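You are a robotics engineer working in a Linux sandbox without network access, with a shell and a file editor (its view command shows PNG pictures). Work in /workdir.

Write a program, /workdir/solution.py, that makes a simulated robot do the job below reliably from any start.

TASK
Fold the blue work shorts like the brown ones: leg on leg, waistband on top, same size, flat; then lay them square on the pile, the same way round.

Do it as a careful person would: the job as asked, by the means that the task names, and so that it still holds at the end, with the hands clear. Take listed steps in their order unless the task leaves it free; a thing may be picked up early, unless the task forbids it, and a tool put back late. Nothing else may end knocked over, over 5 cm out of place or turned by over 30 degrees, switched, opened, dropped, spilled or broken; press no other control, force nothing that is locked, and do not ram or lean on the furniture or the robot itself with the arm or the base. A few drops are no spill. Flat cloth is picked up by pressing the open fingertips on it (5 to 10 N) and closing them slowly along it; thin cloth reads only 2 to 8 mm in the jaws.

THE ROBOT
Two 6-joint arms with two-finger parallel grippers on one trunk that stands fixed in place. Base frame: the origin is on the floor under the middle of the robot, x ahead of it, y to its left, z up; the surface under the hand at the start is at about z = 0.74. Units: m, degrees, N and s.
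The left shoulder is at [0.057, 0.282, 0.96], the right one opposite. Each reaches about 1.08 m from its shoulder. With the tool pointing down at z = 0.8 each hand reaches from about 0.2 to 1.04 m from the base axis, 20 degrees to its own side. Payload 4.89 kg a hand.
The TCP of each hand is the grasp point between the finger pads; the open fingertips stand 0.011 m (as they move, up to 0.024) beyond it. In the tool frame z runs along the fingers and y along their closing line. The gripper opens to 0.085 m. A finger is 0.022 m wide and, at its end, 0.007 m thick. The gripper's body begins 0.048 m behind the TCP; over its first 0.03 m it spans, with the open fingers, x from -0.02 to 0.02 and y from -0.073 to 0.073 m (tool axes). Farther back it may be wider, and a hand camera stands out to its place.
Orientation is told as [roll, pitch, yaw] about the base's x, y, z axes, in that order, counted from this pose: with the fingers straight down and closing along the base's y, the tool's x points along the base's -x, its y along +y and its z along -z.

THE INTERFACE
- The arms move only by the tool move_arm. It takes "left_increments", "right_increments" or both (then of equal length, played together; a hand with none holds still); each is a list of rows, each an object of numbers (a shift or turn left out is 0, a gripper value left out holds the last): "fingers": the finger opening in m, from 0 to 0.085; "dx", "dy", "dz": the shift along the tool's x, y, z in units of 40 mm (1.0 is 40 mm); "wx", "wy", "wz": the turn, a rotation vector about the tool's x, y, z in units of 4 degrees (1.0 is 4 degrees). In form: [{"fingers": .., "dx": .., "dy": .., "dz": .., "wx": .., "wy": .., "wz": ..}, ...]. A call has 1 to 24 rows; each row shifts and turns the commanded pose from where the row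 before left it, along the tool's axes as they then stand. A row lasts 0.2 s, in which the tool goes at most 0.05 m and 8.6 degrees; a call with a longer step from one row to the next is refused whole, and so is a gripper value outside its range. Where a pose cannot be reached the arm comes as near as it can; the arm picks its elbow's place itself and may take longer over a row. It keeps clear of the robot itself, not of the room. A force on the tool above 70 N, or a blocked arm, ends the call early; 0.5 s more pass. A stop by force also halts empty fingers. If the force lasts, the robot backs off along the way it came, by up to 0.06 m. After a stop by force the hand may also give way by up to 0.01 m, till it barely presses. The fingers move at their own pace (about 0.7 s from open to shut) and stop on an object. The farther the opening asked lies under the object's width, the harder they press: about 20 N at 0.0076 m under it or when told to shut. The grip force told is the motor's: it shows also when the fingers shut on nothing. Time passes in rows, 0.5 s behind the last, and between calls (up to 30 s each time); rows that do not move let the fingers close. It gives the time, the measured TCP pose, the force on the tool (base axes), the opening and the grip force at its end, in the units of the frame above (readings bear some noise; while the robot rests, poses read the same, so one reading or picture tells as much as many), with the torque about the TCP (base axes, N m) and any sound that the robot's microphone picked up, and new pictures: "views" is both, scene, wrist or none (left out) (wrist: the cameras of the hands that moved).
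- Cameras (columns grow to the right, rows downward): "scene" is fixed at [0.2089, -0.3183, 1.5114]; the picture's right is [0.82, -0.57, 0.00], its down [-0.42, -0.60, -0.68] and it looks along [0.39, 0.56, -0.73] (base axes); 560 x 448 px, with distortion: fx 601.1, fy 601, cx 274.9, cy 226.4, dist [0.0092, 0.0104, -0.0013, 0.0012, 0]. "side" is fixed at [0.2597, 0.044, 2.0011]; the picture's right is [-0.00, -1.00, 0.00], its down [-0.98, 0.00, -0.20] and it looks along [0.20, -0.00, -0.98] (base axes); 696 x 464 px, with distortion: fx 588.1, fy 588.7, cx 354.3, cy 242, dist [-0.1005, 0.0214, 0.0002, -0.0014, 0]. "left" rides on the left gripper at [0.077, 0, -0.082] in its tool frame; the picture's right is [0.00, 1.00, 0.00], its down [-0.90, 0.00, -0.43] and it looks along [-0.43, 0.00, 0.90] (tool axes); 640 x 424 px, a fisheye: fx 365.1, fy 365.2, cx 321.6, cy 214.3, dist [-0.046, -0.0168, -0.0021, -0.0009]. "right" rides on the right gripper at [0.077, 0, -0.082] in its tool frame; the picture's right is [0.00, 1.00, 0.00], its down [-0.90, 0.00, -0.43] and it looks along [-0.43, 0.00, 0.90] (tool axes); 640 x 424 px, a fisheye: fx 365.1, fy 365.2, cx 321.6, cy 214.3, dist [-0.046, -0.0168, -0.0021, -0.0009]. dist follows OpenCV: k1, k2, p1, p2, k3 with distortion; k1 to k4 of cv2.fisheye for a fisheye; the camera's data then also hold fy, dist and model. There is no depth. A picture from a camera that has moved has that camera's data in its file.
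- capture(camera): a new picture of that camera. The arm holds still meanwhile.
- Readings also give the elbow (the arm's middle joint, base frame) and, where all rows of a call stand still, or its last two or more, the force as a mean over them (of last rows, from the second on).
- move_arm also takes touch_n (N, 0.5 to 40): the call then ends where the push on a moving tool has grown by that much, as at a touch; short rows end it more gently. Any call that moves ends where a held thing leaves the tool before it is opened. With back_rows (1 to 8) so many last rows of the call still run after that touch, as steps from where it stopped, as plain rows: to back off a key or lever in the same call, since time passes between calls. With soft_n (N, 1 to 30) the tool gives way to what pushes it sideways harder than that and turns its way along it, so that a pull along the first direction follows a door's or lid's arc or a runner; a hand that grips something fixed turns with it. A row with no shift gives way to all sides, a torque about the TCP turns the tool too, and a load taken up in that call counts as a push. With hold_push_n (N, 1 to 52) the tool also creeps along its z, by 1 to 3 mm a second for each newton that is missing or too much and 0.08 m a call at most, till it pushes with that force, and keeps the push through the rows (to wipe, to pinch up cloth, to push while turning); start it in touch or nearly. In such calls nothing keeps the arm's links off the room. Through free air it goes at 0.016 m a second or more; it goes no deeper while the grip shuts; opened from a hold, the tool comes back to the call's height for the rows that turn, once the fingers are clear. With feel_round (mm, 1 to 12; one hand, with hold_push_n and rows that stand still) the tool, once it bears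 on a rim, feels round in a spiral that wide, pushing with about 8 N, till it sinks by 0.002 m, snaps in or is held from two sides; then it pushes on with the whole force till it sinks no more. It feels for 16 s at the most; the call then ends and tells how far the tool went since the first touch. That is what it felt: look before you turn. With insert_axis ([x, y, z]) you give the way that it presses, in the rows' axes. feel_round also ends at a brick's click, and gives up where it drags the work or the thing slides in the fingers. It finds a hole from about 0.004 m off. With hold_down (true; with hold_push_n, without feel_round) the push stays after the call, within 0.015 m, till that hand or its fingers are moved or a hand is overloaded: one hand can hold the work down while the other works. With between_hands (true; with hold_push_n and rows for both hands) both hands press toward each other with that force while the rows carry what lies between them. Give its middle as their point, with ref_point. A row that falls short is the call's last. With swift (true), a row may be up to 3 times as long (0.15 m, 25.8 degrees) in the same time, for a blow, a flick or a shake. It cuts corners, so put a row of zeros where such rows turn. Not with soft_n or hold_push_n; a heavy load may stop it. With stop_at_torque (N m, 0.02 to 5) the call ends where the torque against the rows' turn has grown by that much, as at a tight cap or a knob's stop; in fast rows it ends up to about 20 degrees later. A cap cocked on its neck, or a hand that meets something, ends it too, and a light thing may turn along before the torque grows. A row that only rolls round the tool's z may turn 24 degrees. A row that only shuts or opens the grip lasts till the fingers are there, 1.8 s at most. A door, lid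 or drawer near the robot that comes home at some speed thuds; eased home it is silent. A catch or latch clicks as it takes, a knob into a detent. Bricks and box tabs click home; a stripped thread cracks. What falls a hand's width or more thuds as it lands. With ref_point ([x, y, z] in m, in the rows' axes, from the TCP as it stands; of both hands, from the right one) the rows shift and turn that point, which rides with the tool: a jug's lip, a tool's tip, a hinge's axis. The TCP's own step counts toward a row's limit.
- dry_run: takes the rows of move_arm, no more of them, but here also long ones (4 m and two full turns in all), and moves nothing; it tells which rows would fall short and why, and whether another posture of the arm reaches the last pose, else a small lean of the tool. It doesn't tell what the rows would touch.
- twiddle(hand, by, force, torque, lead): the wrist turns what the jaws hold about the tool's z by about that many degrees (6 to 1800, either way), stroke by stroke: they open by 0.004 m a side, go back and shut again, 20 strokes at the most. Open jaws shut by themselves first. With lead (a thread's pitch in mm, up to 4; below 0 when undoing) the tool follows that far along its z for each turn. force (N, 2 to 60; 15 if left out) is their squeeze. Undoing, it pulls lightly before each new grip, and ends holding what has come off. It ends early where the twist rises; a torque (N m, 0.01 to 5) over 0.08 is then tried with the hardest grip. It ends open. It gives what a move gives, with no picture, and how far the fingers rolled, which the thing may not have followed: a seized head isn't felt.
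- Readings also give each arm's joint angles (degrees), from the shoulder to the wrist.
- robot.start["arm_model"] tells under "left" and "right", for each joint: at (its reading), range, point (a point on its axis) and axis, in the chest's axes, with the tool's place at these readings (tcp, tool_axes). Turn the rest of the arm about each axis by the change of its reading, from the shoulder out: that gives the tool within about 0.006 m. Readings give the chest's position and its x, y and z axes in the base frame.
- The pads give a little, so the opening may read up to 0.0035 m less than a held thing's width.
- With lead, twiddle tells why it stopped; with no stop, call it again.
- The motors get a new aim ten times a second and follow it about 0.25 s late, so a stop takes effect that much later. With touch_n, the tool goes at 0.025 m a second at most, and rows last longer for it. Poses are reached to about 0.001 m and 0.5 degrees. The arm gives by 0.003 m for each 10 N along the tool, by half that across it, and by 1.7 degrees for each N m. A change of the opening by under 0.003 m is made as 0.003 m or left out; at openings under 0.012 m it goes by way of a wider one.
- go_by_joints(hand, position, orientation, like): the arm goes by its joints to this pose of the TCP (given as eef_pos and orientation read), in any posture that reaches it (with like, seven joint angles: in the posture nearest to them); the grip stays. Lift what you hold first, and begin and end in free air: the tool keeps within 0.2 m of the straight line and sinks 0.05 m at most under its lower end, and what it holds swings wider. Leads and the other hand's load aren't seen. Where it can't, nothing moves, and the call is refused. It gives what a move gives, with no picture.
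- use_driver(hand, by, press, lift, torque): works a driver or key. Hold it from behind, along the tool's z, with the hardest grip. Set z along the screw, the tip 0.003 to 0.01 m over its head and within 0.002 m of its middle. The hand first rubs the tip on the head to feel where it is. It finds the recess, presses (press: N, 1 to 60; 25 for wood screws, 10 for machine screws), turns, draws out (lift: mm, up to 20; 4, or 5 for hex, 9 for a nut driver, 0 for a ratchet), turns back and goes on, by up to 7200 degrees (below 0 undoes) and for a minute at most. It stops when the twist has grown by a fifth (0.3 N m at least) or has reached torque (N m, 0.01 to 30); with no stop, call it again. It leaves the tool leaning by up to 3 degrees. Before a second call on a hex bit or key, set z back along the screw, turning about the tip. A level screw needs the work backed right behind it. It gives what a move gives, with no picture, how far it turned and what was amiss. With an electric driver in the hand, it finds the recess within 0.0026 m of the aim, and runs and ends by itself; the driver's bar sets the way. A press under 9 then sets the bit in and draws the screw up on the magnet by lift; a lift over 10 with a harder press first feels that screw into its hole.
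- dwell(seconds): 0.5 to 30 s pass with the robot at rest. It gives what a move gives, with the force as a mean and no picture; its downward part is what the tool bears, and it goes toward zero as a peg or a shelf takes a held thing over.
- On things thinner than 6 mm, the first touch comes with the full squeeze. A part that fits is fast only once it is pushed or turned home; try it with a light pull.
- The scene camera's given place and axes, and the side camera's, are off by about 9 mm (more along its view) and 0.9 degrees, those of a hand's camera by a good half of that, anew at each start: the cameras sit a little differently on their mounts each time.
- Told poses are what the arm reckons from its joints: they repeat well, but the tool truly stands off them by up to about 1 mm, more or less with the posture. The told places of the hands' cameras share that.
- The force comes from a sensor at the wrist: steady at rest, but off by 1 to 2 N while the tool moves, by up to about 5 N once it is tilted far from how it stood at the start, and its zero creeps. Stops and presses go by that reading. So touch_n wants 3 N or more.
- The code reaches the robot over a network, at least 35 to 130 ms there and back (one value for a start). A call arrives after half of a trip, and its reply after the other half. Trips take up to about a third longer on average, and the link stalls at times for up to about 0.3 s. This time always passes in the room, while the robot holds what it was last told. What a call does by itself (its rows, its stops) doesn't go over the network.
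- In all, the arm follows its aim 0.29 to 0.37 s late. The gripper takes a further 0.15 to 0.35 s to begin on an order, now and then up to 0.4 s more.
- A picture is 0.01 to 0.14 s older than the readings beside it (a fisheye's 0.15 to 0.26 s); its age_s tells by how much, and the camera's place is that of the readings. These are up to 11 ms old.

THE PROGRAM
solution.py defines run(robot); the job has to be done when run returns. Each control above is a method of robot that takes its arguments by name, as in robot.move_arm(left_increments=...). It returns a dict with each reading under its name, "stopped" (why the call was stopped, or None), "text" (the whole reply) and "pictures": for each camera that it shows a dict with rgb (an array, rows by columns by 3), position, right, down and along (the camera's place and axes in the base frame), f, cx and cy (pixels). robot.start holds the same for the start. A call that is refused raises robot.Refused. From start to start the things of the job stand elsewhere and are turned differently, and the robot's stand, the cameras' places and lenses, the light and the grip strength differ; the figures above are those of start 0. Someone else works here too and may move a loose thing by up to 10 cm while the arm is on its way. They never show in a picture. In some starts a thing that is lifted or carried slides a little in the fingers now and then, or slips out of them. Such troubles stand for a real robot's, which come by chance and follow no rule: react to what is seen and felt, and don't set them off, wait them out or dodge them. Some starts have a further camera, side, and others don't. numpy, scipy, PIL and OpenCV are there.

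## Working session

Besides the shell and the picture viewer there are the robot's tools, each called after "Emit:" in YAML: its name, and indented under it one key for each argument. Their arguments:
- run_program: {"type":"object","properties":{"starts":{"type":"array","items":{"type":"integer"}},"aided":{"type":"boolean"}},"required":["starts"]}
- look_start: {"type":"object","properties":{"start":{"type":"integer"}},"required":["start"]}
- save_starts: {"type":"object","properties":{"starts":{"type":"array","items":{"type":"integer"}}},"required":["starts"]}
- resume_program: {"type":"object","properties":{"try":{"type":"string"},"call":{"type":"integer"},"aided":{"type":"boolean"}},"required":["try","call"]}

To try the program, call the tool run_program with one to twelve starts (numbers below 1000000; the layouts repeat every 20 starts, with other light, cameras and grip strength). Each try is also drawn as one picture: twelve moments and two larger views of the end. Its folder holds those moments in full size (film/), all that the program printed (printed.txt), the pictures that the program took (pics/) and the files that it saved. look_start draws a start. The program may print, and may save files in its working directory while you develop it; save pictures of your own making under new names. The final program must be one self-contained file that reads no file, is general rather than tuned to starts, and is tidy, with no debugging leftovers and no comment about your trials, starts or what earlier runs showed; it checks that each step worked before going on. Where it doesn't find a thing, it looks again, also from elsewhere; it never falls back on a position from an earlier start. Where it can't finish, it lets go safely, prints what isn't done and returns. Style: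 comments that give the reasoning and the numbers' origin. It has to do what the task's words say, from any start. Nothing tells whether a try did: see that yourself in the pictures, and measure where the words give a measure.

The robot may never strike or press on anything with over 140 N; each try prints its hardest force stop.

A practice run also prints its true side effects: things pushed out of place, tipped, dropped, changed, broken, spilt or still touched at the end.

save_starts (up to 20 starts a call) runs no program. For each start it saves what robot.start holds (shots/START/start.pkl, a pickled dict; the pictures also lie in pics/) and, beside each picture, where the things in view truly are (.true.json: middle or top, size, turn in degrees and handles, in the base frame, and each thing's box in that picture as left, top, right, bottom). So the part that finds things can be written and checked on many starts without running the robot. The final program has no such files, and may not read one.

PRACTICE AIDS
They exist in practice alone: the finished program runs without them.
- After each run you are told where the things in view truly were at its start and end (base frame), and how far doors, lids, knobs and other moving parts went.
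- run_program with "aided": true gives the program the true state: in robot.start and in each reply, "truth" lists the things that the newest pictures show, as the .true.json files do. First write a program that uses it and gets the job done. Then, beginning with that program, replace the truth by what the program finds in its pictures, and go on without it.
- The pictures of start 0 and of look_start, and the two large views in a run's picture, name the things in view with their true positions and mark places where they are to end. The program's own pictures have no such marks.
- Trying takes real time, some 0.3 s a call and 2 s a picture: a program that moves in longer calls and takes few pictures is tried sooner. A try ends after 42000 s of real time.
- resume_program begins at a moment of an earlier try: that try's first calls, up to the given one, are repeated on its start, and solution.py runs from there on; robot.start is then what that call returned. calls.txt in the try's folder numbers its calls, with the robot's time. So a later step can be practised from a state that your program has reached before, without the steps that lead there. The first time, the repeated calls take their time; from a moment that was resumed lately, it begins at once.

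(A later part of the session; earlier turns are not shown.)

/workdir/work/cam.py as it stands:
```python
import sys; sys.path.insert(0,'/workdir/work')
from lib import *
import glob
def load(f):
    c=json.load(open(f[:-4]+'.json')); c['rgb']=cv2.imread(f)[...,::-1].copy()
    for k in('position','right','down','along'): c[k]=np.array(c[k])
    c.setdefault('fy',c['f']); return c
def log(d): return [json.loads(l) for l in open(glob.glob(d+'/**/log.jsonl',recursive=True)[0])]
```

View /tmp/end8.png

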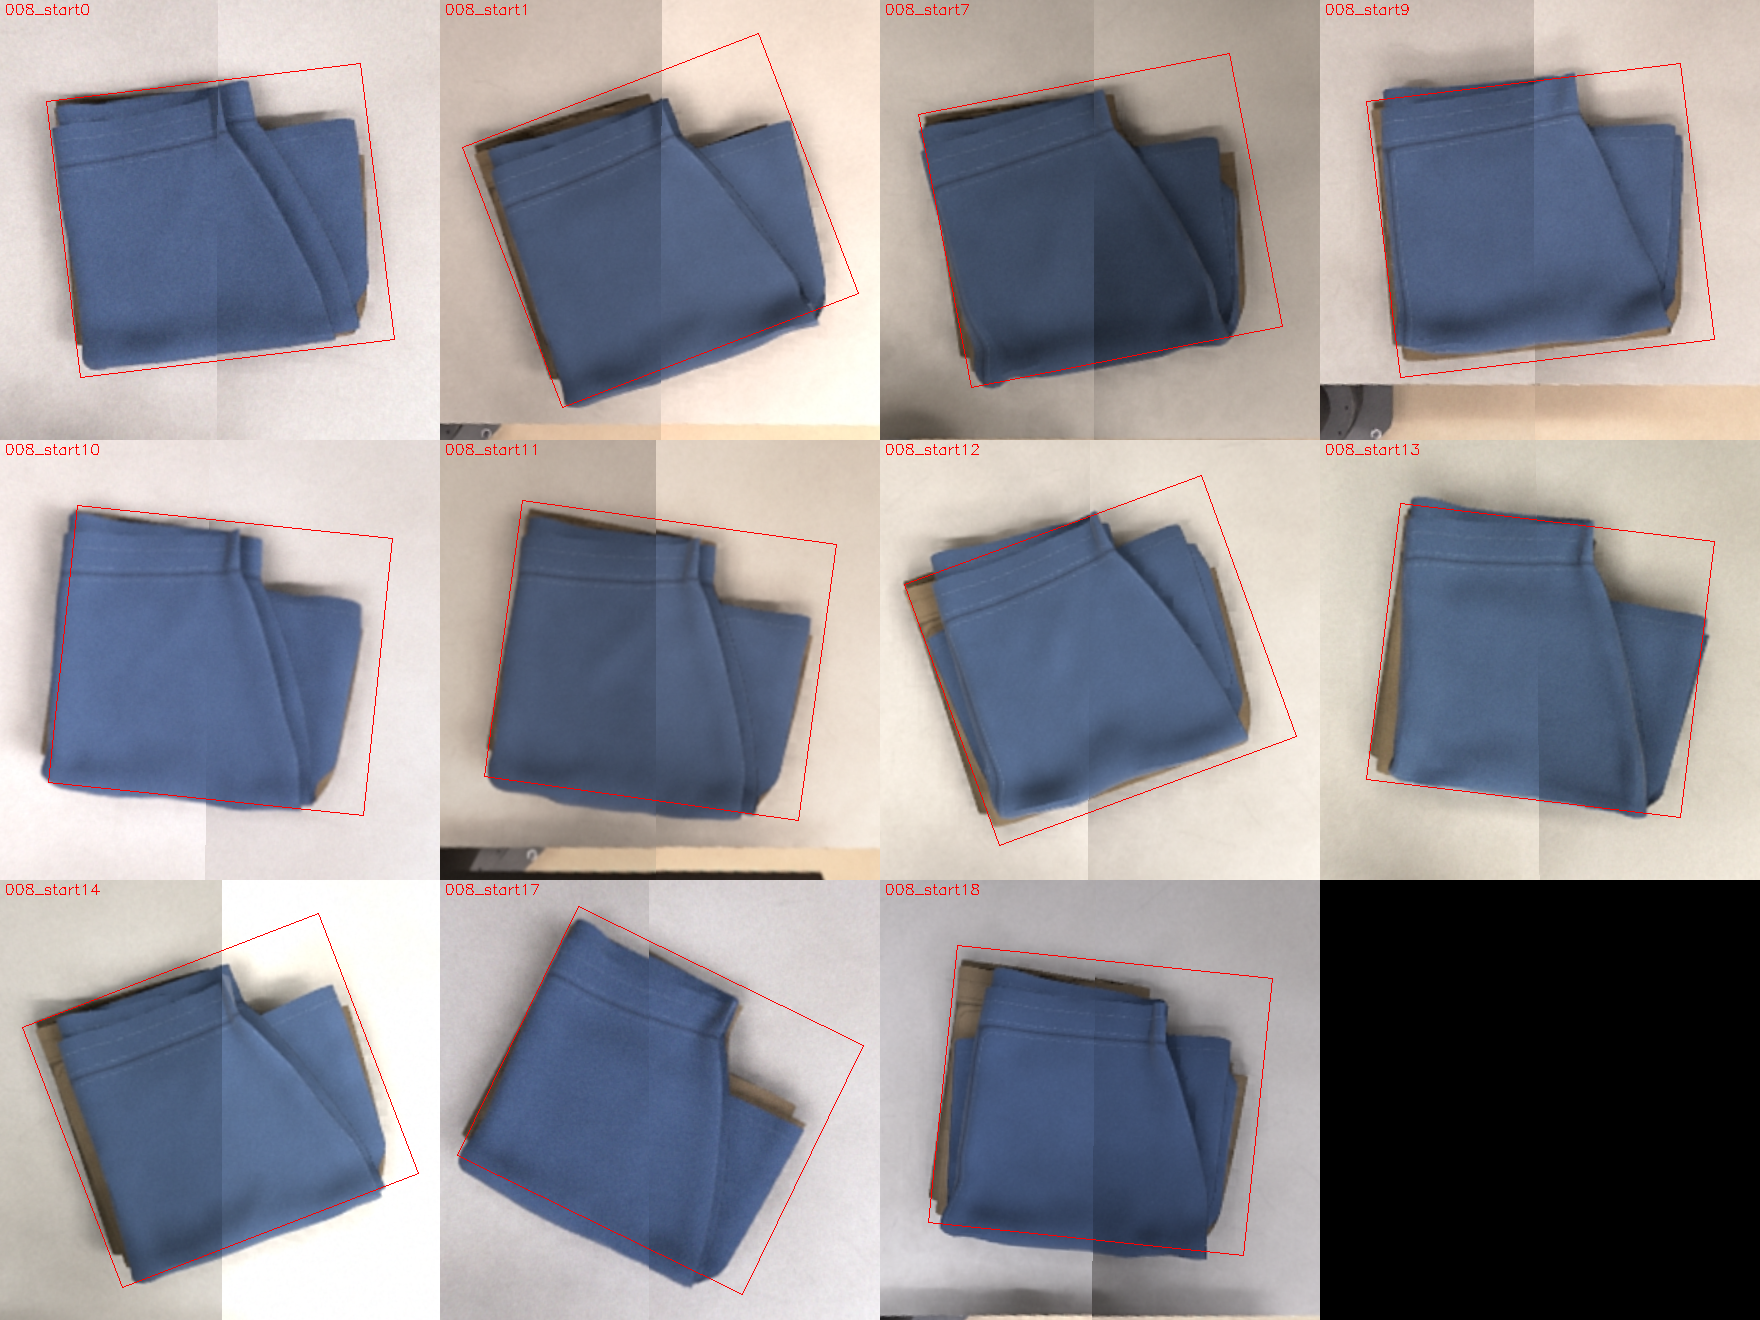

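View /tmp/half8.png

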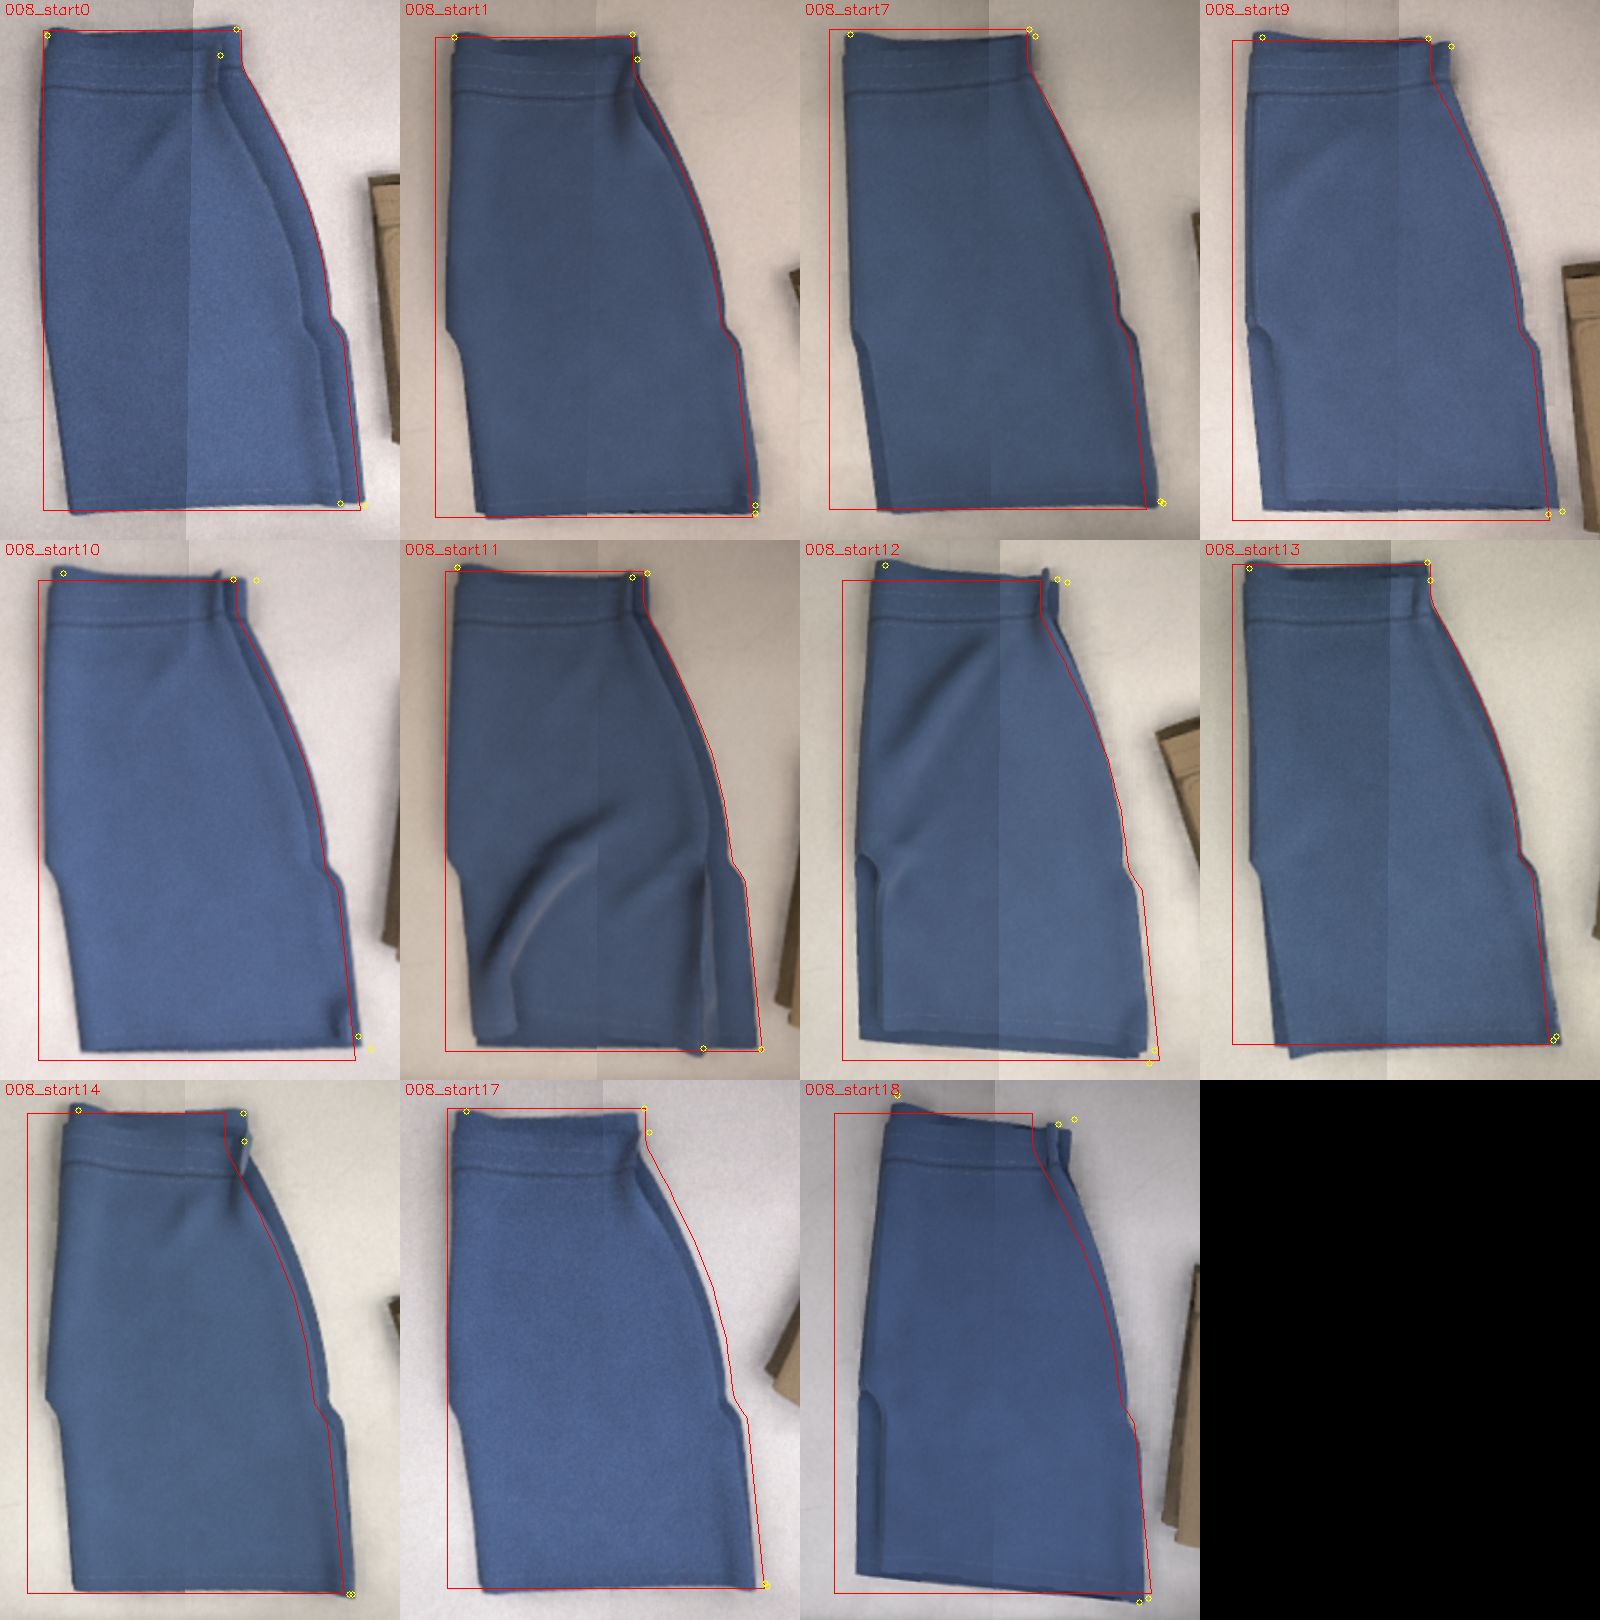

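```bash
cd /workdir; cat work/e4.py; echo ------; cat work/e3.py; echo; cat work/sum2.py; cat work/pick.py; cat work/tile.py
```

```text
def run(robot):
    L=dict(W=0.04,e=0.005,F=10,uh=0.05,uw=0.41,tx=0,rel='plain',zs=0.012,W2=0.085,F2=10,n2=10,k=0.65)
    V={0:dict(L),
       2:dict(L,rel='sweep',W2=0.085,F2=20),
       4:dict(L,W=0.03,W2=0.06,F2=10),
       5:dict(L,W=0.03,rel='sweep',W2=0.06,F2=20),
       7:dict(L,e=-0.004,tx=-5,W2=0.085,F2=30),
       8:dict(L,e=-0.004,tx=-5,rel='sweep',W2=0.045,F2=15),
       14:dict(L,W=0.05,e=-0.012,tx=-5,W2=0.085,F2=5),
       1:dict(L,W=0.05,e=0.007,rel='sweep',W2=0.07,F2=14,n2=16),
       13:dict(L,uw=0.455,uh=0.035,rel='sweep',zs=0.009,W2=0.07,F2=14,n2=5),
       15:dict(L,uw=0.38,uh=0.07,W2=0.07,F2=8),
       19:dict(L,W=0.025,e=0.003,W2=0.085,F2=14),
       17:dict(L,W=0.035,e=0.0,tx=-4,uw=0.43,zs=0.015,W2=0.07,F2=20)}
    k=which(robot,V); v=V[k]
    b=Bot(robot); b.log('start',v=v,k=k)
    t=blue(b); x0=t['own_corners'][0][0]; yc=t['neck'][1]; W=v['W']
    brown=lambda:[t for t in b.last.get('truth') or [] if 'brown' in t['name'] and t['centre'][2]>0.76]
    pile=brown()
    U={'left':v['uh'],'right':v['uw']}; TY={'left':24,'right':-10} if x0<0.27 else {'left':20,'right':-15}
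    G={h:(np.array([x0+U[h],yc+half(U[h])-v['e']-W/2]),rot([1,0,0],v['tx'])@rot([0,1,0],TY[h])@DOWN) for h in H}
    b.go({h:(np.r_[G[h][0],0.80]-toe(G[h][1],W),G[h][1]) for h in H},fingers={h:W for h in H}); b.log('over')
    pinch(b,G,W,v['F'],[0,-(W-0.008)/2],0.744,n=6,views='wrist')
    N=22; paths={}
    for h in H:
        p,R0=b.pose(h); P=p+toe(R0,0); Lh=P[1]-yc; pts=[]; loc=R0.T@toe(R0,0)
        for i in range(1,N+1):
            s=smooth(i/N); c=1-2*s; z=v['k']*Lh*(1-abs(c)**1.3)**(1/1.3)
            pts.append((np.array([P[0],yc+Lh*c,0.744+z+0.016*s])-R0@loc,R0))
        paths[h]=pts
    b.path(paths,views='both'); b.log('end')
    if v['rel']=='plain':
        rows=[{'fingers':0.02},{'fingers':0.03}]
        b.call(left_increments=rows,right_increments=rows)
    else:
        g={}
        for h in H:
            p,R=b.pose(h); q=p+[0,-0.012,0]; q[2]=0.74+v['zs']-toe(R,0.03)[2]
            e=q.copy(); e[1]=yc-half(U[h])-0.02-toe(R,0.03)[1]
            g[h]=[(p,R),(q,R),(q,R)]+b.line((q,R),(e,R),6)
        b.path(g,fingers={h:0.03 for h in H})
    b.go({h:(b.pose(h)[0]+[0,-0.005,0.07],None) for h in H},step=0.025,views='both'); b.log('up'); b.cap('side')
    def stroke(Us,TYs):
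        Rs={h:rot([0,1,0],TYs[h])@DOWN for h in Us}
        at=lambda h,dv,z:(np.array([x0+Us[h],yc-half(Us[h])+dv,z])-toe(Rs[h],0),Rs[h])
        b.go({h:at(h,0.11,0.82) for h in Us},fingers={h:0.0 for h in Us},n=4)
        b.path({h:b.line(b.pose(h),at(h,0.11,0.74+v['zs']),3)+b.line(at(h,0.11,0.74+v['zs']),at(h,-0.01,0.74+v['zs']),7) for h in Us}); b.log('stroked')
        b.go({h:at(h,-0.01,0.84) for h in Us},step=0.035,views='both'); b.log('after stroke')
    oc=np.array(blue(b)['own_corners'])
    if abs(oc[0][1]-oc[1][1])>0.025 or abs(oc[2][1]-oc[3][1])>0.025: stroke({'left':0.04,'right':0.44},TY)
    b.go({'left':([0.40,0.15,0.98],DOWN)},views='wrist'); b.cap('side'); b.log('mid')
    stroke({'right':0.24},{'right':0})
    b.go({'left':([0.42,0.12,1.05],DOWN),'right':([0.55,-0.33,1.05],DOWN)},views='both'); b.log('away'); b.cap('side')
    pile=pile or brown()
    t=blue(b); oc=np.array(t['own_corners']); xw=t['neck'][0]; yr=oc[0][1]; yc2=yr+0.317
    RL,RR=rot([1,0,0],-28)@Rz(-90)@DOWN,rot([1,0,0],28)@Rz(90)@DOWN; W2=v['W2']; xf=xw-0.282
    VV={'left':0.05,'right':0.255}
    G={'left':(np.array([xf,yc2-VV['left']]),RL),'right':(np.array([xf,yc2-VV['right']]),RR)}
    b.go({h:(np.r_[G[h][0],0.81]-toe(G[h][1],W2),G[h][1]) for h in H},fingers={h:W2 for h in H}); b.log('over2')
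    pinch(b,G,W2,v['F2'],[0,0],0.752,n=v['n2'])
    b.go({h:(b.pose(h)[0]+[0,0,0.31],None) for h in H},step=0.03,views='both'); b.log('lift'); b.cap('side')
    if min(b.last[h+'_finger_gap'] for h in H)<0.002: return
    c=np.array(pile[0]['centre']); Q=Rz(pile[0]['yaw']+90)
    def at(a,z,phi):
        g={}
        for h in H:
            R=Q@rot([0,1,0],-phi)@G[h][1]
            g[h]=(c*[1,1,0]+Q@[a,0.1585+0.008-VV[h],z]-R[:,2]*0.024,R)
        return g
    a0=0.10 if k==17 else 0.16
    b.go(at(a0,1.07,45),step=0.035,turn=4,views='both'); b.log('over pile',pile=pile[0]); b.cap('side')
    b.go(at(a0,1.03,45),step=0.02)
    b.go(at(-0.139+0.01,0.772+0.022,30),step=0.025,views='both'); b.log('laid'); b.cap('side')
    rows=[{'fingers':0.02},{'fingers':0.03},{'fingers':0.04}]
    b.call(left_increments=rows,right_increments=rows,views='wrist'); b.log('open')
    b.go({h:(b.pose(h)[0]-b.pose(h)[1][:,2]*0.08,None) for h in H},step=0.02); b.log('up2')
    b.go({'left':([0.5,0.1,1.05],DOWN),'right':(c*[1,1,0]+[0.05,0,1.08],DOWN)},views='both'); b.log('done'); b.cap('side')
------
PILE={0:(0.454,-0.467,-83),8:(0.476,-0.487,-87),7:(0.432,-0.518,-79),14:(0.454,-0.526,-69)}
def run(robot):
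    L=dict(hem='left',th=20,tw=-5,xh=0,xw=40,W=0.055,F=7,W2=0.075,F2=9,uh=0.035,uw=0.455,k=0.75)
    V={8:dict(L),2:dict(L,W=0.045,W2=0.085,F2=10,xw=0,xh=-15),7:dict(L,W=0.065,tw=-20,W2=0.06),
       0:dict(L,hem='right',th=25,tw=14,xh=10,xw=30,uw=0.44,uh=0.045),14:dict(L,th=25,xh=10,F=10,W2=0.085,F2=6),4:dict(L,F=5,W2=0.075,F2=14,k=0.55)}
    k=which(robot,V); v=V[k]; print(k,v)
    b=Bot(robot); b.log('start')
    t=blue(b); x0=t['own_corners'][0][0]; yc=t['neck'][1]; W=v['W']
    pile=[t for t in robot.start['truth'] if 'brown' in t['name'] and t['centre'][2]>0.76]
    hem=v['hem']; waist='left' if hem=='right' else 'right'
    U={hem:v['uh'],waist:v['uw']}; TY={hem:v['th'],waist:v['tw']}; TX={hem:v['xh'],waist:v['xw']}
    G={h:(np.array([x0+U[h],yc+half(U[h])-0.009-W/2]),rot([0,1,0],TY[h])@DOWN) for h in H}
    if hem=='right': b.go({'left':([0.72,0.25,0.95],G['left'][1]),'right':([0.33,0.0,0.88],G['right'][1])})
    b.go({h:(np.r_[G[h][0],0.80]-toe(G[h][1],W),G[h][1]) for h in H},fingers={h:W for h in H}); b.log('over')
    pinch(b,G,W,v['F'],[0,-(W-0.008)/2],0.744); b.cap('side')
    N=22; paths={}
    for h in H:
        p,R0=b.pose(h); P=p+toe(R0,0); Lh=P[1]-yc; pts=[]; loc=R0.T@toe(R0,0)
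        for i in range(1,N+1):
            s=smooth(i/N); c=1-2*s; z=v['k']*Lh*(1-abs(c)**1.3)**(1/1.3)
            R=rot([1,0,0],TX[h]*min(1,max(0,(s-0.2)/0.7)))@R0
            pts.append((np.array([P[0],yc+Lh*c,0.744+z+0.016*s])-R@loc,R))
        paths[h]=pts
    print(b.dry(paths)['text'])
    b.path(paths,views='both'); b.log('end'); b.cap('side')
    rows=[{'fingers':0.02},{'fingers':0.035},{'fingers':0.05}]
    b.call(left_increments=rows,right_increments=rows,views='both'); b.log('open')
    b.go({h:(b.pose(h)[0]+[0,-0.02,0.07],None) for h in H},step=0.025); b.log('up')
    b.go({'left':([0.42,0.12,1.05],DOWN),'right':([0.55,-0.33,1.05],DOWN)},views='both'); b.log('away'); b.cap('side')
    pile=pile or [t for t in b.last['truth'] if 'brown' in t['name'] and t['centre'][2]>0.76]
    t=blue(b); oc=np.array(t['own_corners']); xw=t['neck'][0]; yr=oc[0][1]; yc2=yr+0.317
    RL,RR=Rz(-90)@DOWN,Rz(90)@DOWN; W2=v['W2']; xf=xw-0.278
    G={'left':(np.array([xf,yc2-0.055]),RL),'right':(np.array([xf,yc2-0.255]),RR)}
    b.go({h:(np.r_[G[h][0],0.83],G[h][1]) for h in H},fingers={h:W2 for h in H}); b.log('over2')
    pinch(b,G,W2,v['F2'],[0,0],0.749,n=10); b.cap('side')
    b.go({h:(b.pose(h)[0]+[0,0,0.06],None) for h in H},step=0.02,views='both'); b.log('lift')
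    b.go({h:(b.pose(h)[0]+[0,0,0.25],None) for h in H},step=0.03,views='both'); b.log('lift'); b.cap('side')
    if min(b.last[h+'_finger_gap'] for h in H)<0.002: return
    c=np.array(pile[0]['centre']); Q=Rz(pile[0]['yaw']+90); print(pile[0])
    def at(a,z): return {h:(c*[1,1,0]+Q@[a,0.1585-{'left':0.055,'right':0.255}[h],z],Q@G[h][1]) for h in H}
    b.go(at(0.139+0.10,1.075),step=0.035,turn=4,views='both'); b.log('over pile'); b.cap('side')
    b.go(at(-0.139+0.03,0.772+0.024+0.016),step=0.03,views='both'); b.log('laid'); b.cap('side')
    rows=[{'fingers':0.03},{'fingers':0.045},{'fingers':0.06}]
    b.call(left_increments=rows,right_increments=rows,views='both'); b.log('open')
    b.go({h:(b.pose(h)[0]+[0,0,0.07],None) for h in H},step=0.025); b.log('up')
    b.go({'left':([0.5,0.1,1.05],DOWN),'right':(c*[1,1,0]+[0,0,1.08],DOWN)},views='both'); b.log('away'); b.cap('side')

import sys,json,glob,numpy as np
np.set_printoptions(precision=3,suppress=True,linewidth=200)
tags=sys.argv[1].split(',')
for d in sys.argv[2:]:
    L=[json.loads(l) for l in open(glob.glob(d+'/**/log.jsonl',recursive=True)[0])]
    print(d.split('/')[-1])
    for l in L:
        if l['tag'] in tags or l['stop']:
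            print(f"  [{l['n']}] {l['tag']:10s} t={l['t']:.0f}",*[f"{h[0]} {np.array(l[h]['p'])} {np.round(l[h]['o']).astype(int)} F{np.round(l[h]['F']).astype(int)} g{l[h]['gap']*1000:.1f}/{l[h]['grip']:.0f}" for h in ('left','right')],l['stop'] or '')
"""pictures that belong to a tag"""
import sys,json,glob,re,os
sys.path.insert(0,'/workdir/work')
from cam import *
SH=dict(pinched=1,arc=1,swept=1,stroked=1,patted=1,half=2,pinched2=1,lifted=2,over=2,laid=1,opened=1,packet=2,pinched3=1,released=1,done=2,trouble=2)
def pics_at(d,tag,cam,nth=0,count=2):
    L=[l for l in log(d) if l.get('shots',SH.get(l['tag'],0))]; sc=sorted(glob.glob(f'{d}/pics/*_scene.png'))[1:]
    i=[i for i,l in enumerate(L) if l['tag']==tag]
    if not i or nth>=len(i): return []
    f=sc[i[nth]]; n=os.path.basename(f)[:3]
    if cam=='scene': return [f]
    fs=sorted(glob.glob(f'{d}/pics/*_{cam}.png'))
    if cam=='side': return [g for g in fs if int(os.path.basename(g)[:3])==int(n)+1]
    return [g for g in fs if os.path.basename(g)[:3]<n][-count:]
if __name__=='__main__':
    cam=sys.argv[2]
    for d in sys.argv[3:]:
      for tag in sys.argv[1].split(','):
        nth=0
        if ':' in tag: tag,nth=tag.split(':'); nth=int(nth)
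        print(*pics_at(d,tag,cam,nth))
import sys, cv2, numpy as np
# tile.py out cols width files...
out,cols,w=sys.argv[1],int(sys.argv[2]),int(sys.argv[3]); ims=[]
for f in sys.argv[4:]:
    crop=None
    if '@' in f: f,c=f.split('@'); crop=[int(v) for v in c.split(',')]
    im=cv2.imread(f)
    if crop: im=im[crop[1]:crop[3],crop[0]:crop[2]]
    im=cv2.resize(im,(w,int(im.shape[0]*w/im.shape[1])),interpolation=cv2.INTER_AREA if w<im.shape[1] else cv2.INTER_CUBIC)
    cv2.putText(im,f.split('/')[-1][:-4],(4,14),0,0.5,(0,0,255),1); ims.append(im)
h=max(i.shape[0] for i in ims)
ims=[np.pad(i,((0,h-i.shape[0]),(0,0),(0,0))) for i in ims]
while len(ims)%cols: ims.append(np.zeros_like(ims[0]))
cv2.imwrite(out,np.vstack([np.hstack(ims[i:i+cols]) for i in range(0,len(ims),cols)]))
```

```bash
cd /workdir; python3 work/sum2.py runs/006_start* 2>&1 | cut -c1-260 | head -120
```

```text
006_start1
006_start13
006_start14
006_start15
006_start17
006_start19
006_start2
006_start4
006_start5
  [17] shut       t=43 l [ 0.451 -0.031  0.77 ] [  0 -29 -90] F[-1 -1  4] g28.8/2 r [ 0.451 -0.217  0.77 ] [  0 -28  90] F[-1  0  6] g29.6/1 stopped in row 10 (left hand): the held thing left the tool; the commanded pose is now the measured one
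006_start7
  [21] lift       t=80 l [ 0.449 -0.051  0.827] [  0 -28 -90] F[-1  1 -1] g0.0/22 r [ 0.45  -0.196  0.826] [  0 -28  90] F[ 1  0 -1] g24.8/0 stopped in row 4 (right hand): the held thing left the tool; the commanded pose is now the measured one
006_start8
```

```bash
cd /workdir; python3 - <<'E'
import json,glob,numpy as np
np.set_printoptions(precision=3,suppress=True,linewidth=220)
for d in sorted(glob.glob('runs/006_start*')):
    L=[json.loads(l) for l in open(glob.glob(d+'/**/log.jsonl',recursive=True)[0])]
    v=L[0]['v']; print(d, {k:v[k] for k in('W','e','uh','uw','tx','rel','zs')})
    for l in L:
        if l['tag'] in('end','up','after stroke','away') and l.get('blue'):
            oc=np.array(l['blue']['own_corners'])
            print('   ',l['tag'].ljust(13),f"gap {l['left']['gap']*1000:.1f} {l['right']['gap']*1000:.1f}",'hemd',np.round((oc[1]-oc[0])*1000).astype(int),'waistd',np.round((oc[2]-oc[3])*1000).astype(int),'rhem',oc[0][:2],'rw',oc[3],'neck',np.array(l['blue']['neck']),l['blue']['top_z'])
E
python3 work/tile.py /tmp/t.png 3 560 $(python3 work/pick.py pinched,arc,swept,stroked,half,done scene runs/008_start13)
```

```text
runs/006_start0 {'W': 0.04, 'e': 0.005, 'uh': 0.05, 'uw': 0.41, 'tx': 0, 'rel': 'plain', 'zs': 0.012}
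    end           gap 4.3 4.1 hemd [ 7 65  9] waistd [-27  54  16] rhem [ 0.251 -0.285] rw [ 0.73  -0.169  0.749] neck [0.733 0.01  0.757] 0.775
    up            gap 30.5 30.0 hemd [ 1 58 10] waistd [-16   5  33] rhem [ 0.251 -0.285] rw [ 0.731 -0.169  0.749] neck [0.733 0.01  0.757] 0.782
    after stroke  gap 0.0 0.0 hemd [11  6 31] waistd [ -9 -15  16] rhem [ 0.251 -0.286] rw [ 0.731 -0.169  0.747] neck [0.733 0.008 0.759] 0.773
    after stroke  gap 0.0 0.0 hemd [11  6 31] waistd [ -9 -15  16] rhem [ 0.251 -0.286] rw [ 0.731 -0.169  0.747] neck [0.733 0.008 0.759] 0.773
    away          gap 0.0 0.0 hemd [11  6 31] waistd [ -9 -15  16] rhem [ 0.251 -0.286] rw [ 0.731 -0.169  0.747] neck [0.733 0.008 0.759] 0.773
runs/006_start1 {'W': 0.05, 'e': 0.007, 'uh': 0.05, 'uw': 0.41, 'tx': 0, 'rel': 'sweep', 'zs': 0.012}
    end           gap 7.2 4.0 hemd [10 78  7] waistd [-10  44   9] rhem [ 0.301 -0.284] rw [ 0.781 -0.167  0.749] neck [0.783 0.009 0.759] 0.778
    up            gap 30.4 30.1 hemd [ 9 28 31] waistd [-11   3  27] rhem [ 0.301 -0.284] rw [ 0.781 -0.167  0.748] neck [0.783 0.012 0.757] 0.775
    after stroke  gap 0.0 0.0 hemd [11  0 17] waistd [-10  -2  26] rhem [ 0.301 -0.284] rw [ 0.781 -0.167  0.747] neck [0.783 0.011 0.757] 0.773
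    after stroke  gap 0.0 0.0 hemd [11  0 17] waistd [-10  -2  26] rhem [ 0.301 -0.284] rw [ 0.781 -0.167  0.747] neck [0.783 0.011 0.757] 0.773
    away          gap 0.0 0.0 hemd [11  0 17] waistd [-10  -2  26] rhem [ 0.301 -0.284] rw [ 0.781 -0.167  0.747] neck [0.783 0.011 0.757] 0.773
runs/006_start13 {'W': 0.04, 'e': 0.005, 'uh': 0.035, 'uw': 0.455, 'tx': 0, 'rel': 'sweep', 'zs': 0.009}
    end           gap 5.0 8.3 hemd [ 3 60 10] waistd [-6 41  5] rhem [ 0.304 -0.285] rw [ 0.784 -0.164  0.749] neck [0.784 0.01  0.759] 0.776
    up            gap 29.7 30.4 hemd [  5 -12  12] waistd [-8 -9 22] rhem [ 0.304 -0.285] rw [ 0.781 -0.173  0.747] neck [0.785 0.002 0.76 ] 0.769
    after stroke  gap 29.7 0.0 hemd [  5 -12  11] waistd [-8 -9 22] rhem [ 0.304 -0.285] rw [ 0.781 -0.173  0.747] neck [0.785 0.002 0.76 ] 0.769
    away          gap 29.7 0.0 hemd [  5 -12  11] waistd [-8 -9 22] rhem [ 0.304 -0.285] rw [ 0.781 -0.173  0.747] neck [0.785 0.002 0.76 ] 0.769
runs/006_start14 {'W': 0.05, 'e': -0.012, 'uh': 0.05, 'uw': 0.41, 'tx': -5, 'rel': 'plain', 'zs': 0.012}
    end           gap 2.4 7.7 hemd [ 7 55 21] waistd [-11  16  24] rhem [ 0.25  -0.288] rw [ 0.729 -0.169  0.749] neck [0.731 0.02  0.751] 0.773
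    up            gap 30.4 30.4 hemd [ 5 38 18] waistd [-10  15  20] rhem [ 0.25  -0.288] rw [ 0.729 -0.169  0.749] neck [0.731 0.021 0.75 ] 0.769
    after stroke  gap 0.0 0.0 hemd [ 5 37 17] waistd [-9 11 17] rhem [ 0.25  -0.288] rw [ 0.729 -0.169  0.749] neck [0.731 0.02  0.751] 0.769
    after stroke  gap 0.0 0.0 hemd [ 4 23 18] waistd [-7  8 13] rhem [ 0.25  -0.288] rw [ 0.729 -0.17   0.748] neck [0.731 0.019 0.752] 0.766
    away          gap 0.0 0.0 hemd [ 4 23 18] waistd [-7  8 13] rhem [ 0.25  -0.288] rw [ 0.729 -0.17   0.748] neck [0.731 0.019 0.752] 0.766
runs/006_start15 {'W': 0.04, 'e': 0.005, 'uh': 0.07, 'uw': 0.38, 'tx': 0, 'rel': 'plain', 'zs': 0.012}
    end           gap 4.2 4.6 hemd [  0 205 110] waistd [-10  93  78] rhem [ 0.304 -0.284] rw [ 0.782 -0.159  0.749] neck [0.782 0.032 0.744] 0.883
    up            gap 30.0 30.4 hemd [-18 200   7] waistd [-18  27  13] rhem [ 0.304 -0.284] rw [ 0.782 -0.159  0.749] neck [0.782 0.033 0.744] 0.77
    after stroke  gap 0.0 0.0 hemd [-18 200   7] waistd [-18  25  11] rhem [ 0.304 -0.284] rw [ 0.782 -0.159  0.749] neck [0.782 0.033 0.744] 0.769
    after stroke  gap 0.0 0.0 hemd [-18 200   7] waistd [-18  25  11] rhem [ 0.304 -0.284] rw [ 0.782 -0.159  0.749] neck [0.782 0.033 0.744] 0.769
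    away          gap 0.0 0.0 hemd [-18 200   7] waistd [-18  25  11] rhem [ 0.304 -0.284] rw [ 0.782 -0.159  0.749] neck [0.782 0.033 0.744] 0.769
runs/006_start17 {'W': 0.035, 'e': 0.0, 'uh': 0.05, 'uw': 0.43, 'tx': -4, 'rel': 'plain', 'zs': 0.015}
    end           gap 2.7 2.7 hemd [ 3 41 19] waistd [-8 25 12] rhem [ 0.304 -0.288] rw [ 0.783 -0.164  0.748] neck [0.783 0.017 0.757] 0.782
    up            gap 30.0 30.0 hemd [ 4 19 19] waistd [-12  11  22] rhem [ 0.304 -0.288] rw [ 0.783 -0.165  0.748] neck [0.783 0.017 0.757] 0.77
    after stroke  gap 30.0 0.0 hemd [ 4 18 18] waistd [-12  10  22] rhem [ 0.304 -0.288] rw [ 0.783 -0.165  0.748] neck [0.783 0.017 0.757] 0.77
    away          gap 30.0 0.0 hemd [ 4 18 18] waistd [-12  10  22] rhem [ 0.304 -0.288] rw [ 0.783 -0.165  0.748] neck [0.783 0.017 0.757] 0.77
runs/006_start19 {'W': 0.025, 'e': 0.003, 'uh': 0.05, 'uw': 0.41, 'tx': 0, 'rel': 'plain', 'zs': 0.012}
    end           gap 4.4 2.1 hemd [23 67 16] waistd [-17   7  31] rhem [ 0.304 -0.288] rw [ 0.782 -0.163  0.748] neck [0.779 0.01  0.762] 0.782
    up            gap 30.4 29.9 hemd [ 7 17 34] waistd [-11  -4  28] rhem [ 0.304 -0.288] rw [ 0.782 -0.163  0.747] neck [0.779 0.011 0.762] 0.777
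    after stroke  gap 30.4 0.0 hemd [ 6 12 32] waistd [-9 -9 25] rhem [ 0.304 -0.288] rw [ 0.782 -0.163  0.747] neck [0.779 0.011 0.761] 0.775
    away          gap 30.4 0.0 hemd [ 6 12 32] waistd [-9 -9 25] rhem [ 0.304 -0.288] rw [ 0.782 -0.163  0.747] neck [0.779 0.011 0.761] 0.775
runs/006_start2 {'W': 0.04, 'e': 0.005, 'uh': 0.05, 'uw': 0.41, 'tx': 0, 'rel': 'sweep', 'zs': 0.012}
    end           gap 3.5 4.0 hemd [ 1 62  8] waistd [-17  39   9] rhem [ 0.253 -0.284] rw [ 0.732 -0.166  0.749] neck [0.733 0.005 0.761] 0.773
    up            gap 29.7 29.9 hemd [  7 -10  18] waistd [-12 -15  23] rhem [ 0.253 -0.284] rw [ 0.732 -0.166  0.747] neck [0.734 0.006 0.761] 0.77
    after stroke  gap 29.7 0.0 hemd [  7 -10  17] waistd [-12 -15  23] rhem [ 0.253 -0.284] rw [ 0.732 -0.166  0.747] neck [0.734 0.006 0.76 ] 0.77
    away          gap 29.7 0.0 hemd [  7 -10  17] waistd [-12 -15  23] rhem [ 0.253 -0.284] rw [ 0.732 -0.166  0.747] neck [0.734 0.006 0.76 ] 0.77
runs/006_start4 {'W': 0.03, 'e': 0.005, 'uh': 0.05, 'uw': 0.41, 'tx': 0, 'rel': 'plain', 'zs': 0.012}
    end           gap 4.0 3.6 hemd [17 72 13] waistd [-19  21  27] rhem [ 0.252 -0.287] rw [ 0.731 -0.166  0.748] neck [0.731 0.011 0.76 ] 0.775
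    up            gap 30.0 30.0 hemd [ 2 -1 20] waistd [-14  -9  21] rhem [ 0.252 -0.288] rw [ 0.731 -0.166  0.748] neck [0.731 0.012 0.759] 0.769
    after stroke  gap 30.0 0.0 hemd [ 2 -1 19] waistd [-14  -9  21] rhem [ 0.252 -0.288] rw [ 0.731 -0.166  0.748] neck [0.731 0.012 0.759] 0.769
    away          gap 30.0 0.0 hemd [ 2 -1 19] waistd [-14  -9  21] rhem [ 0.252 -0.288] rw [ 0.731 -0.166  0.748] neck [0.731 0.012 0.759] 0.769
runs/006_start5 {'W': 0.03, 'e': 0.005, 'uh': 0.05, 'uw': 0.41, 'tx': 0, 'rel': 'sweep', 'zs': 0.012}
    end           gap 4.0 3.6 hemd [14 69 18] waistd [-19  20  28] rhem [ 0.254 -0.287] rw [ 0.732 -0.164  0.748] neck [0.732 0.011 0.76 ] 0.776
    up            gap 30.0 30.0 hemd [ 6 18 33] waistd [-14 -14  19] rhem [ 0.254 -0.287] rw [ 0.733 -0.164  0.747] neck [0.732 0.011 0.76 ] 0.776
    after stroke  gap 30.0 0.0 hemd [ 5 16 33] waistd [-14 -14  19] rhem [ 0.254 -0.287] rw [ 0.733 -0.164  0.747] neck [0.732 0.011 0.76 ] 0.776
    away          gap 30.0 0.0 hemd [ 5 16 33] waistd [-14 -14  19] rhem [ 0.254 -0.287] rw [ 0.733 -0.164  0.747] neck [0.732 0.011 0.76 ] 0.776
runs/006_start7 {'W': 0.04, 'e': -0.004, 'uh': 0.05, 'uw': 0.41, 'tx': -5, 'rel': 'plain', 'zs': 0.012}
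    end           gap 2.3 2.3 hemd [16 59 23] waistd [-4 11 18] rhem [ 0.25  -0.288] rw [ 0.729 -0.169  0.749] neck [0.731 0.018 0.754] 0.778
    up            gap 30.4 30.4 hemd [12 32 23] waistd [-6 12 20] rhem [ 0.25  -0.288] rw [ 0.729 -0.17   0.749] neck [0.731 0.018 0.754] 0.769
    after stroke  gap 0.0 0.0 hemd [11 30 23] waistd [-5  9 16] rhem [ 0.25  -0.288] rw [ 0.729 -0.17   0.749] neck [0.731 0.018 0.754] 0.767
    after stroke  gap 0.0 0.0 hemd [ 8 23 22] waistd [-5  6 14] rhem [ 0.25  -0.288] rw [ 0.729 -0.17   0.748] neck [0.731 0.018 0.755] 0.767
    away          gap 0.0 0.0 hemd [ 8 23 22] waistd [-5  6 14] rhem [ 0.25  -0.288] rw [ 0.729 -0.17   0.748] neck [0.731 0.018 0.755] 0.767
runs/006_start8 {'W': 0.04, 'e': -0.004, 'uh': 0.05, 'uw': 0.41, 'tx': -5, 'rel': 'sweep', 'zs': 0.012}
    end           gap 2.4 2.4 hemd [16 57 28] waistd [-6 17 25] rhem [ 0.249 -0.286] rw [ 0.729 -0.173  0.749] neck [0.733 0.015 0.752] 0.78
    up            gap 30.3 30.3 hemd [ 5 18 21] waistd [-4  4 15] rhem [ 0.25  -0.287] rw [ 0.729 -0.173  0.748] neck [0.733 0.015 0.754] 0.766
    after stroke  gap 30.3 0.0 hemd [ 5 18 21] waistd [-4  4 15] rhem [ 0.25  -0.287] rw [ 0.729 -0.173  0.748] neck [0.733 0.015 0.754] 0.766
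    away          gap 30.3 0.0 hemd [ 5 18 21] waistd [-4  4 15] rhem [ 0.25  -0.287] rw [ 0.729 -0.173  0.748] neck [0.733 0.015 0.754] 0.766
```

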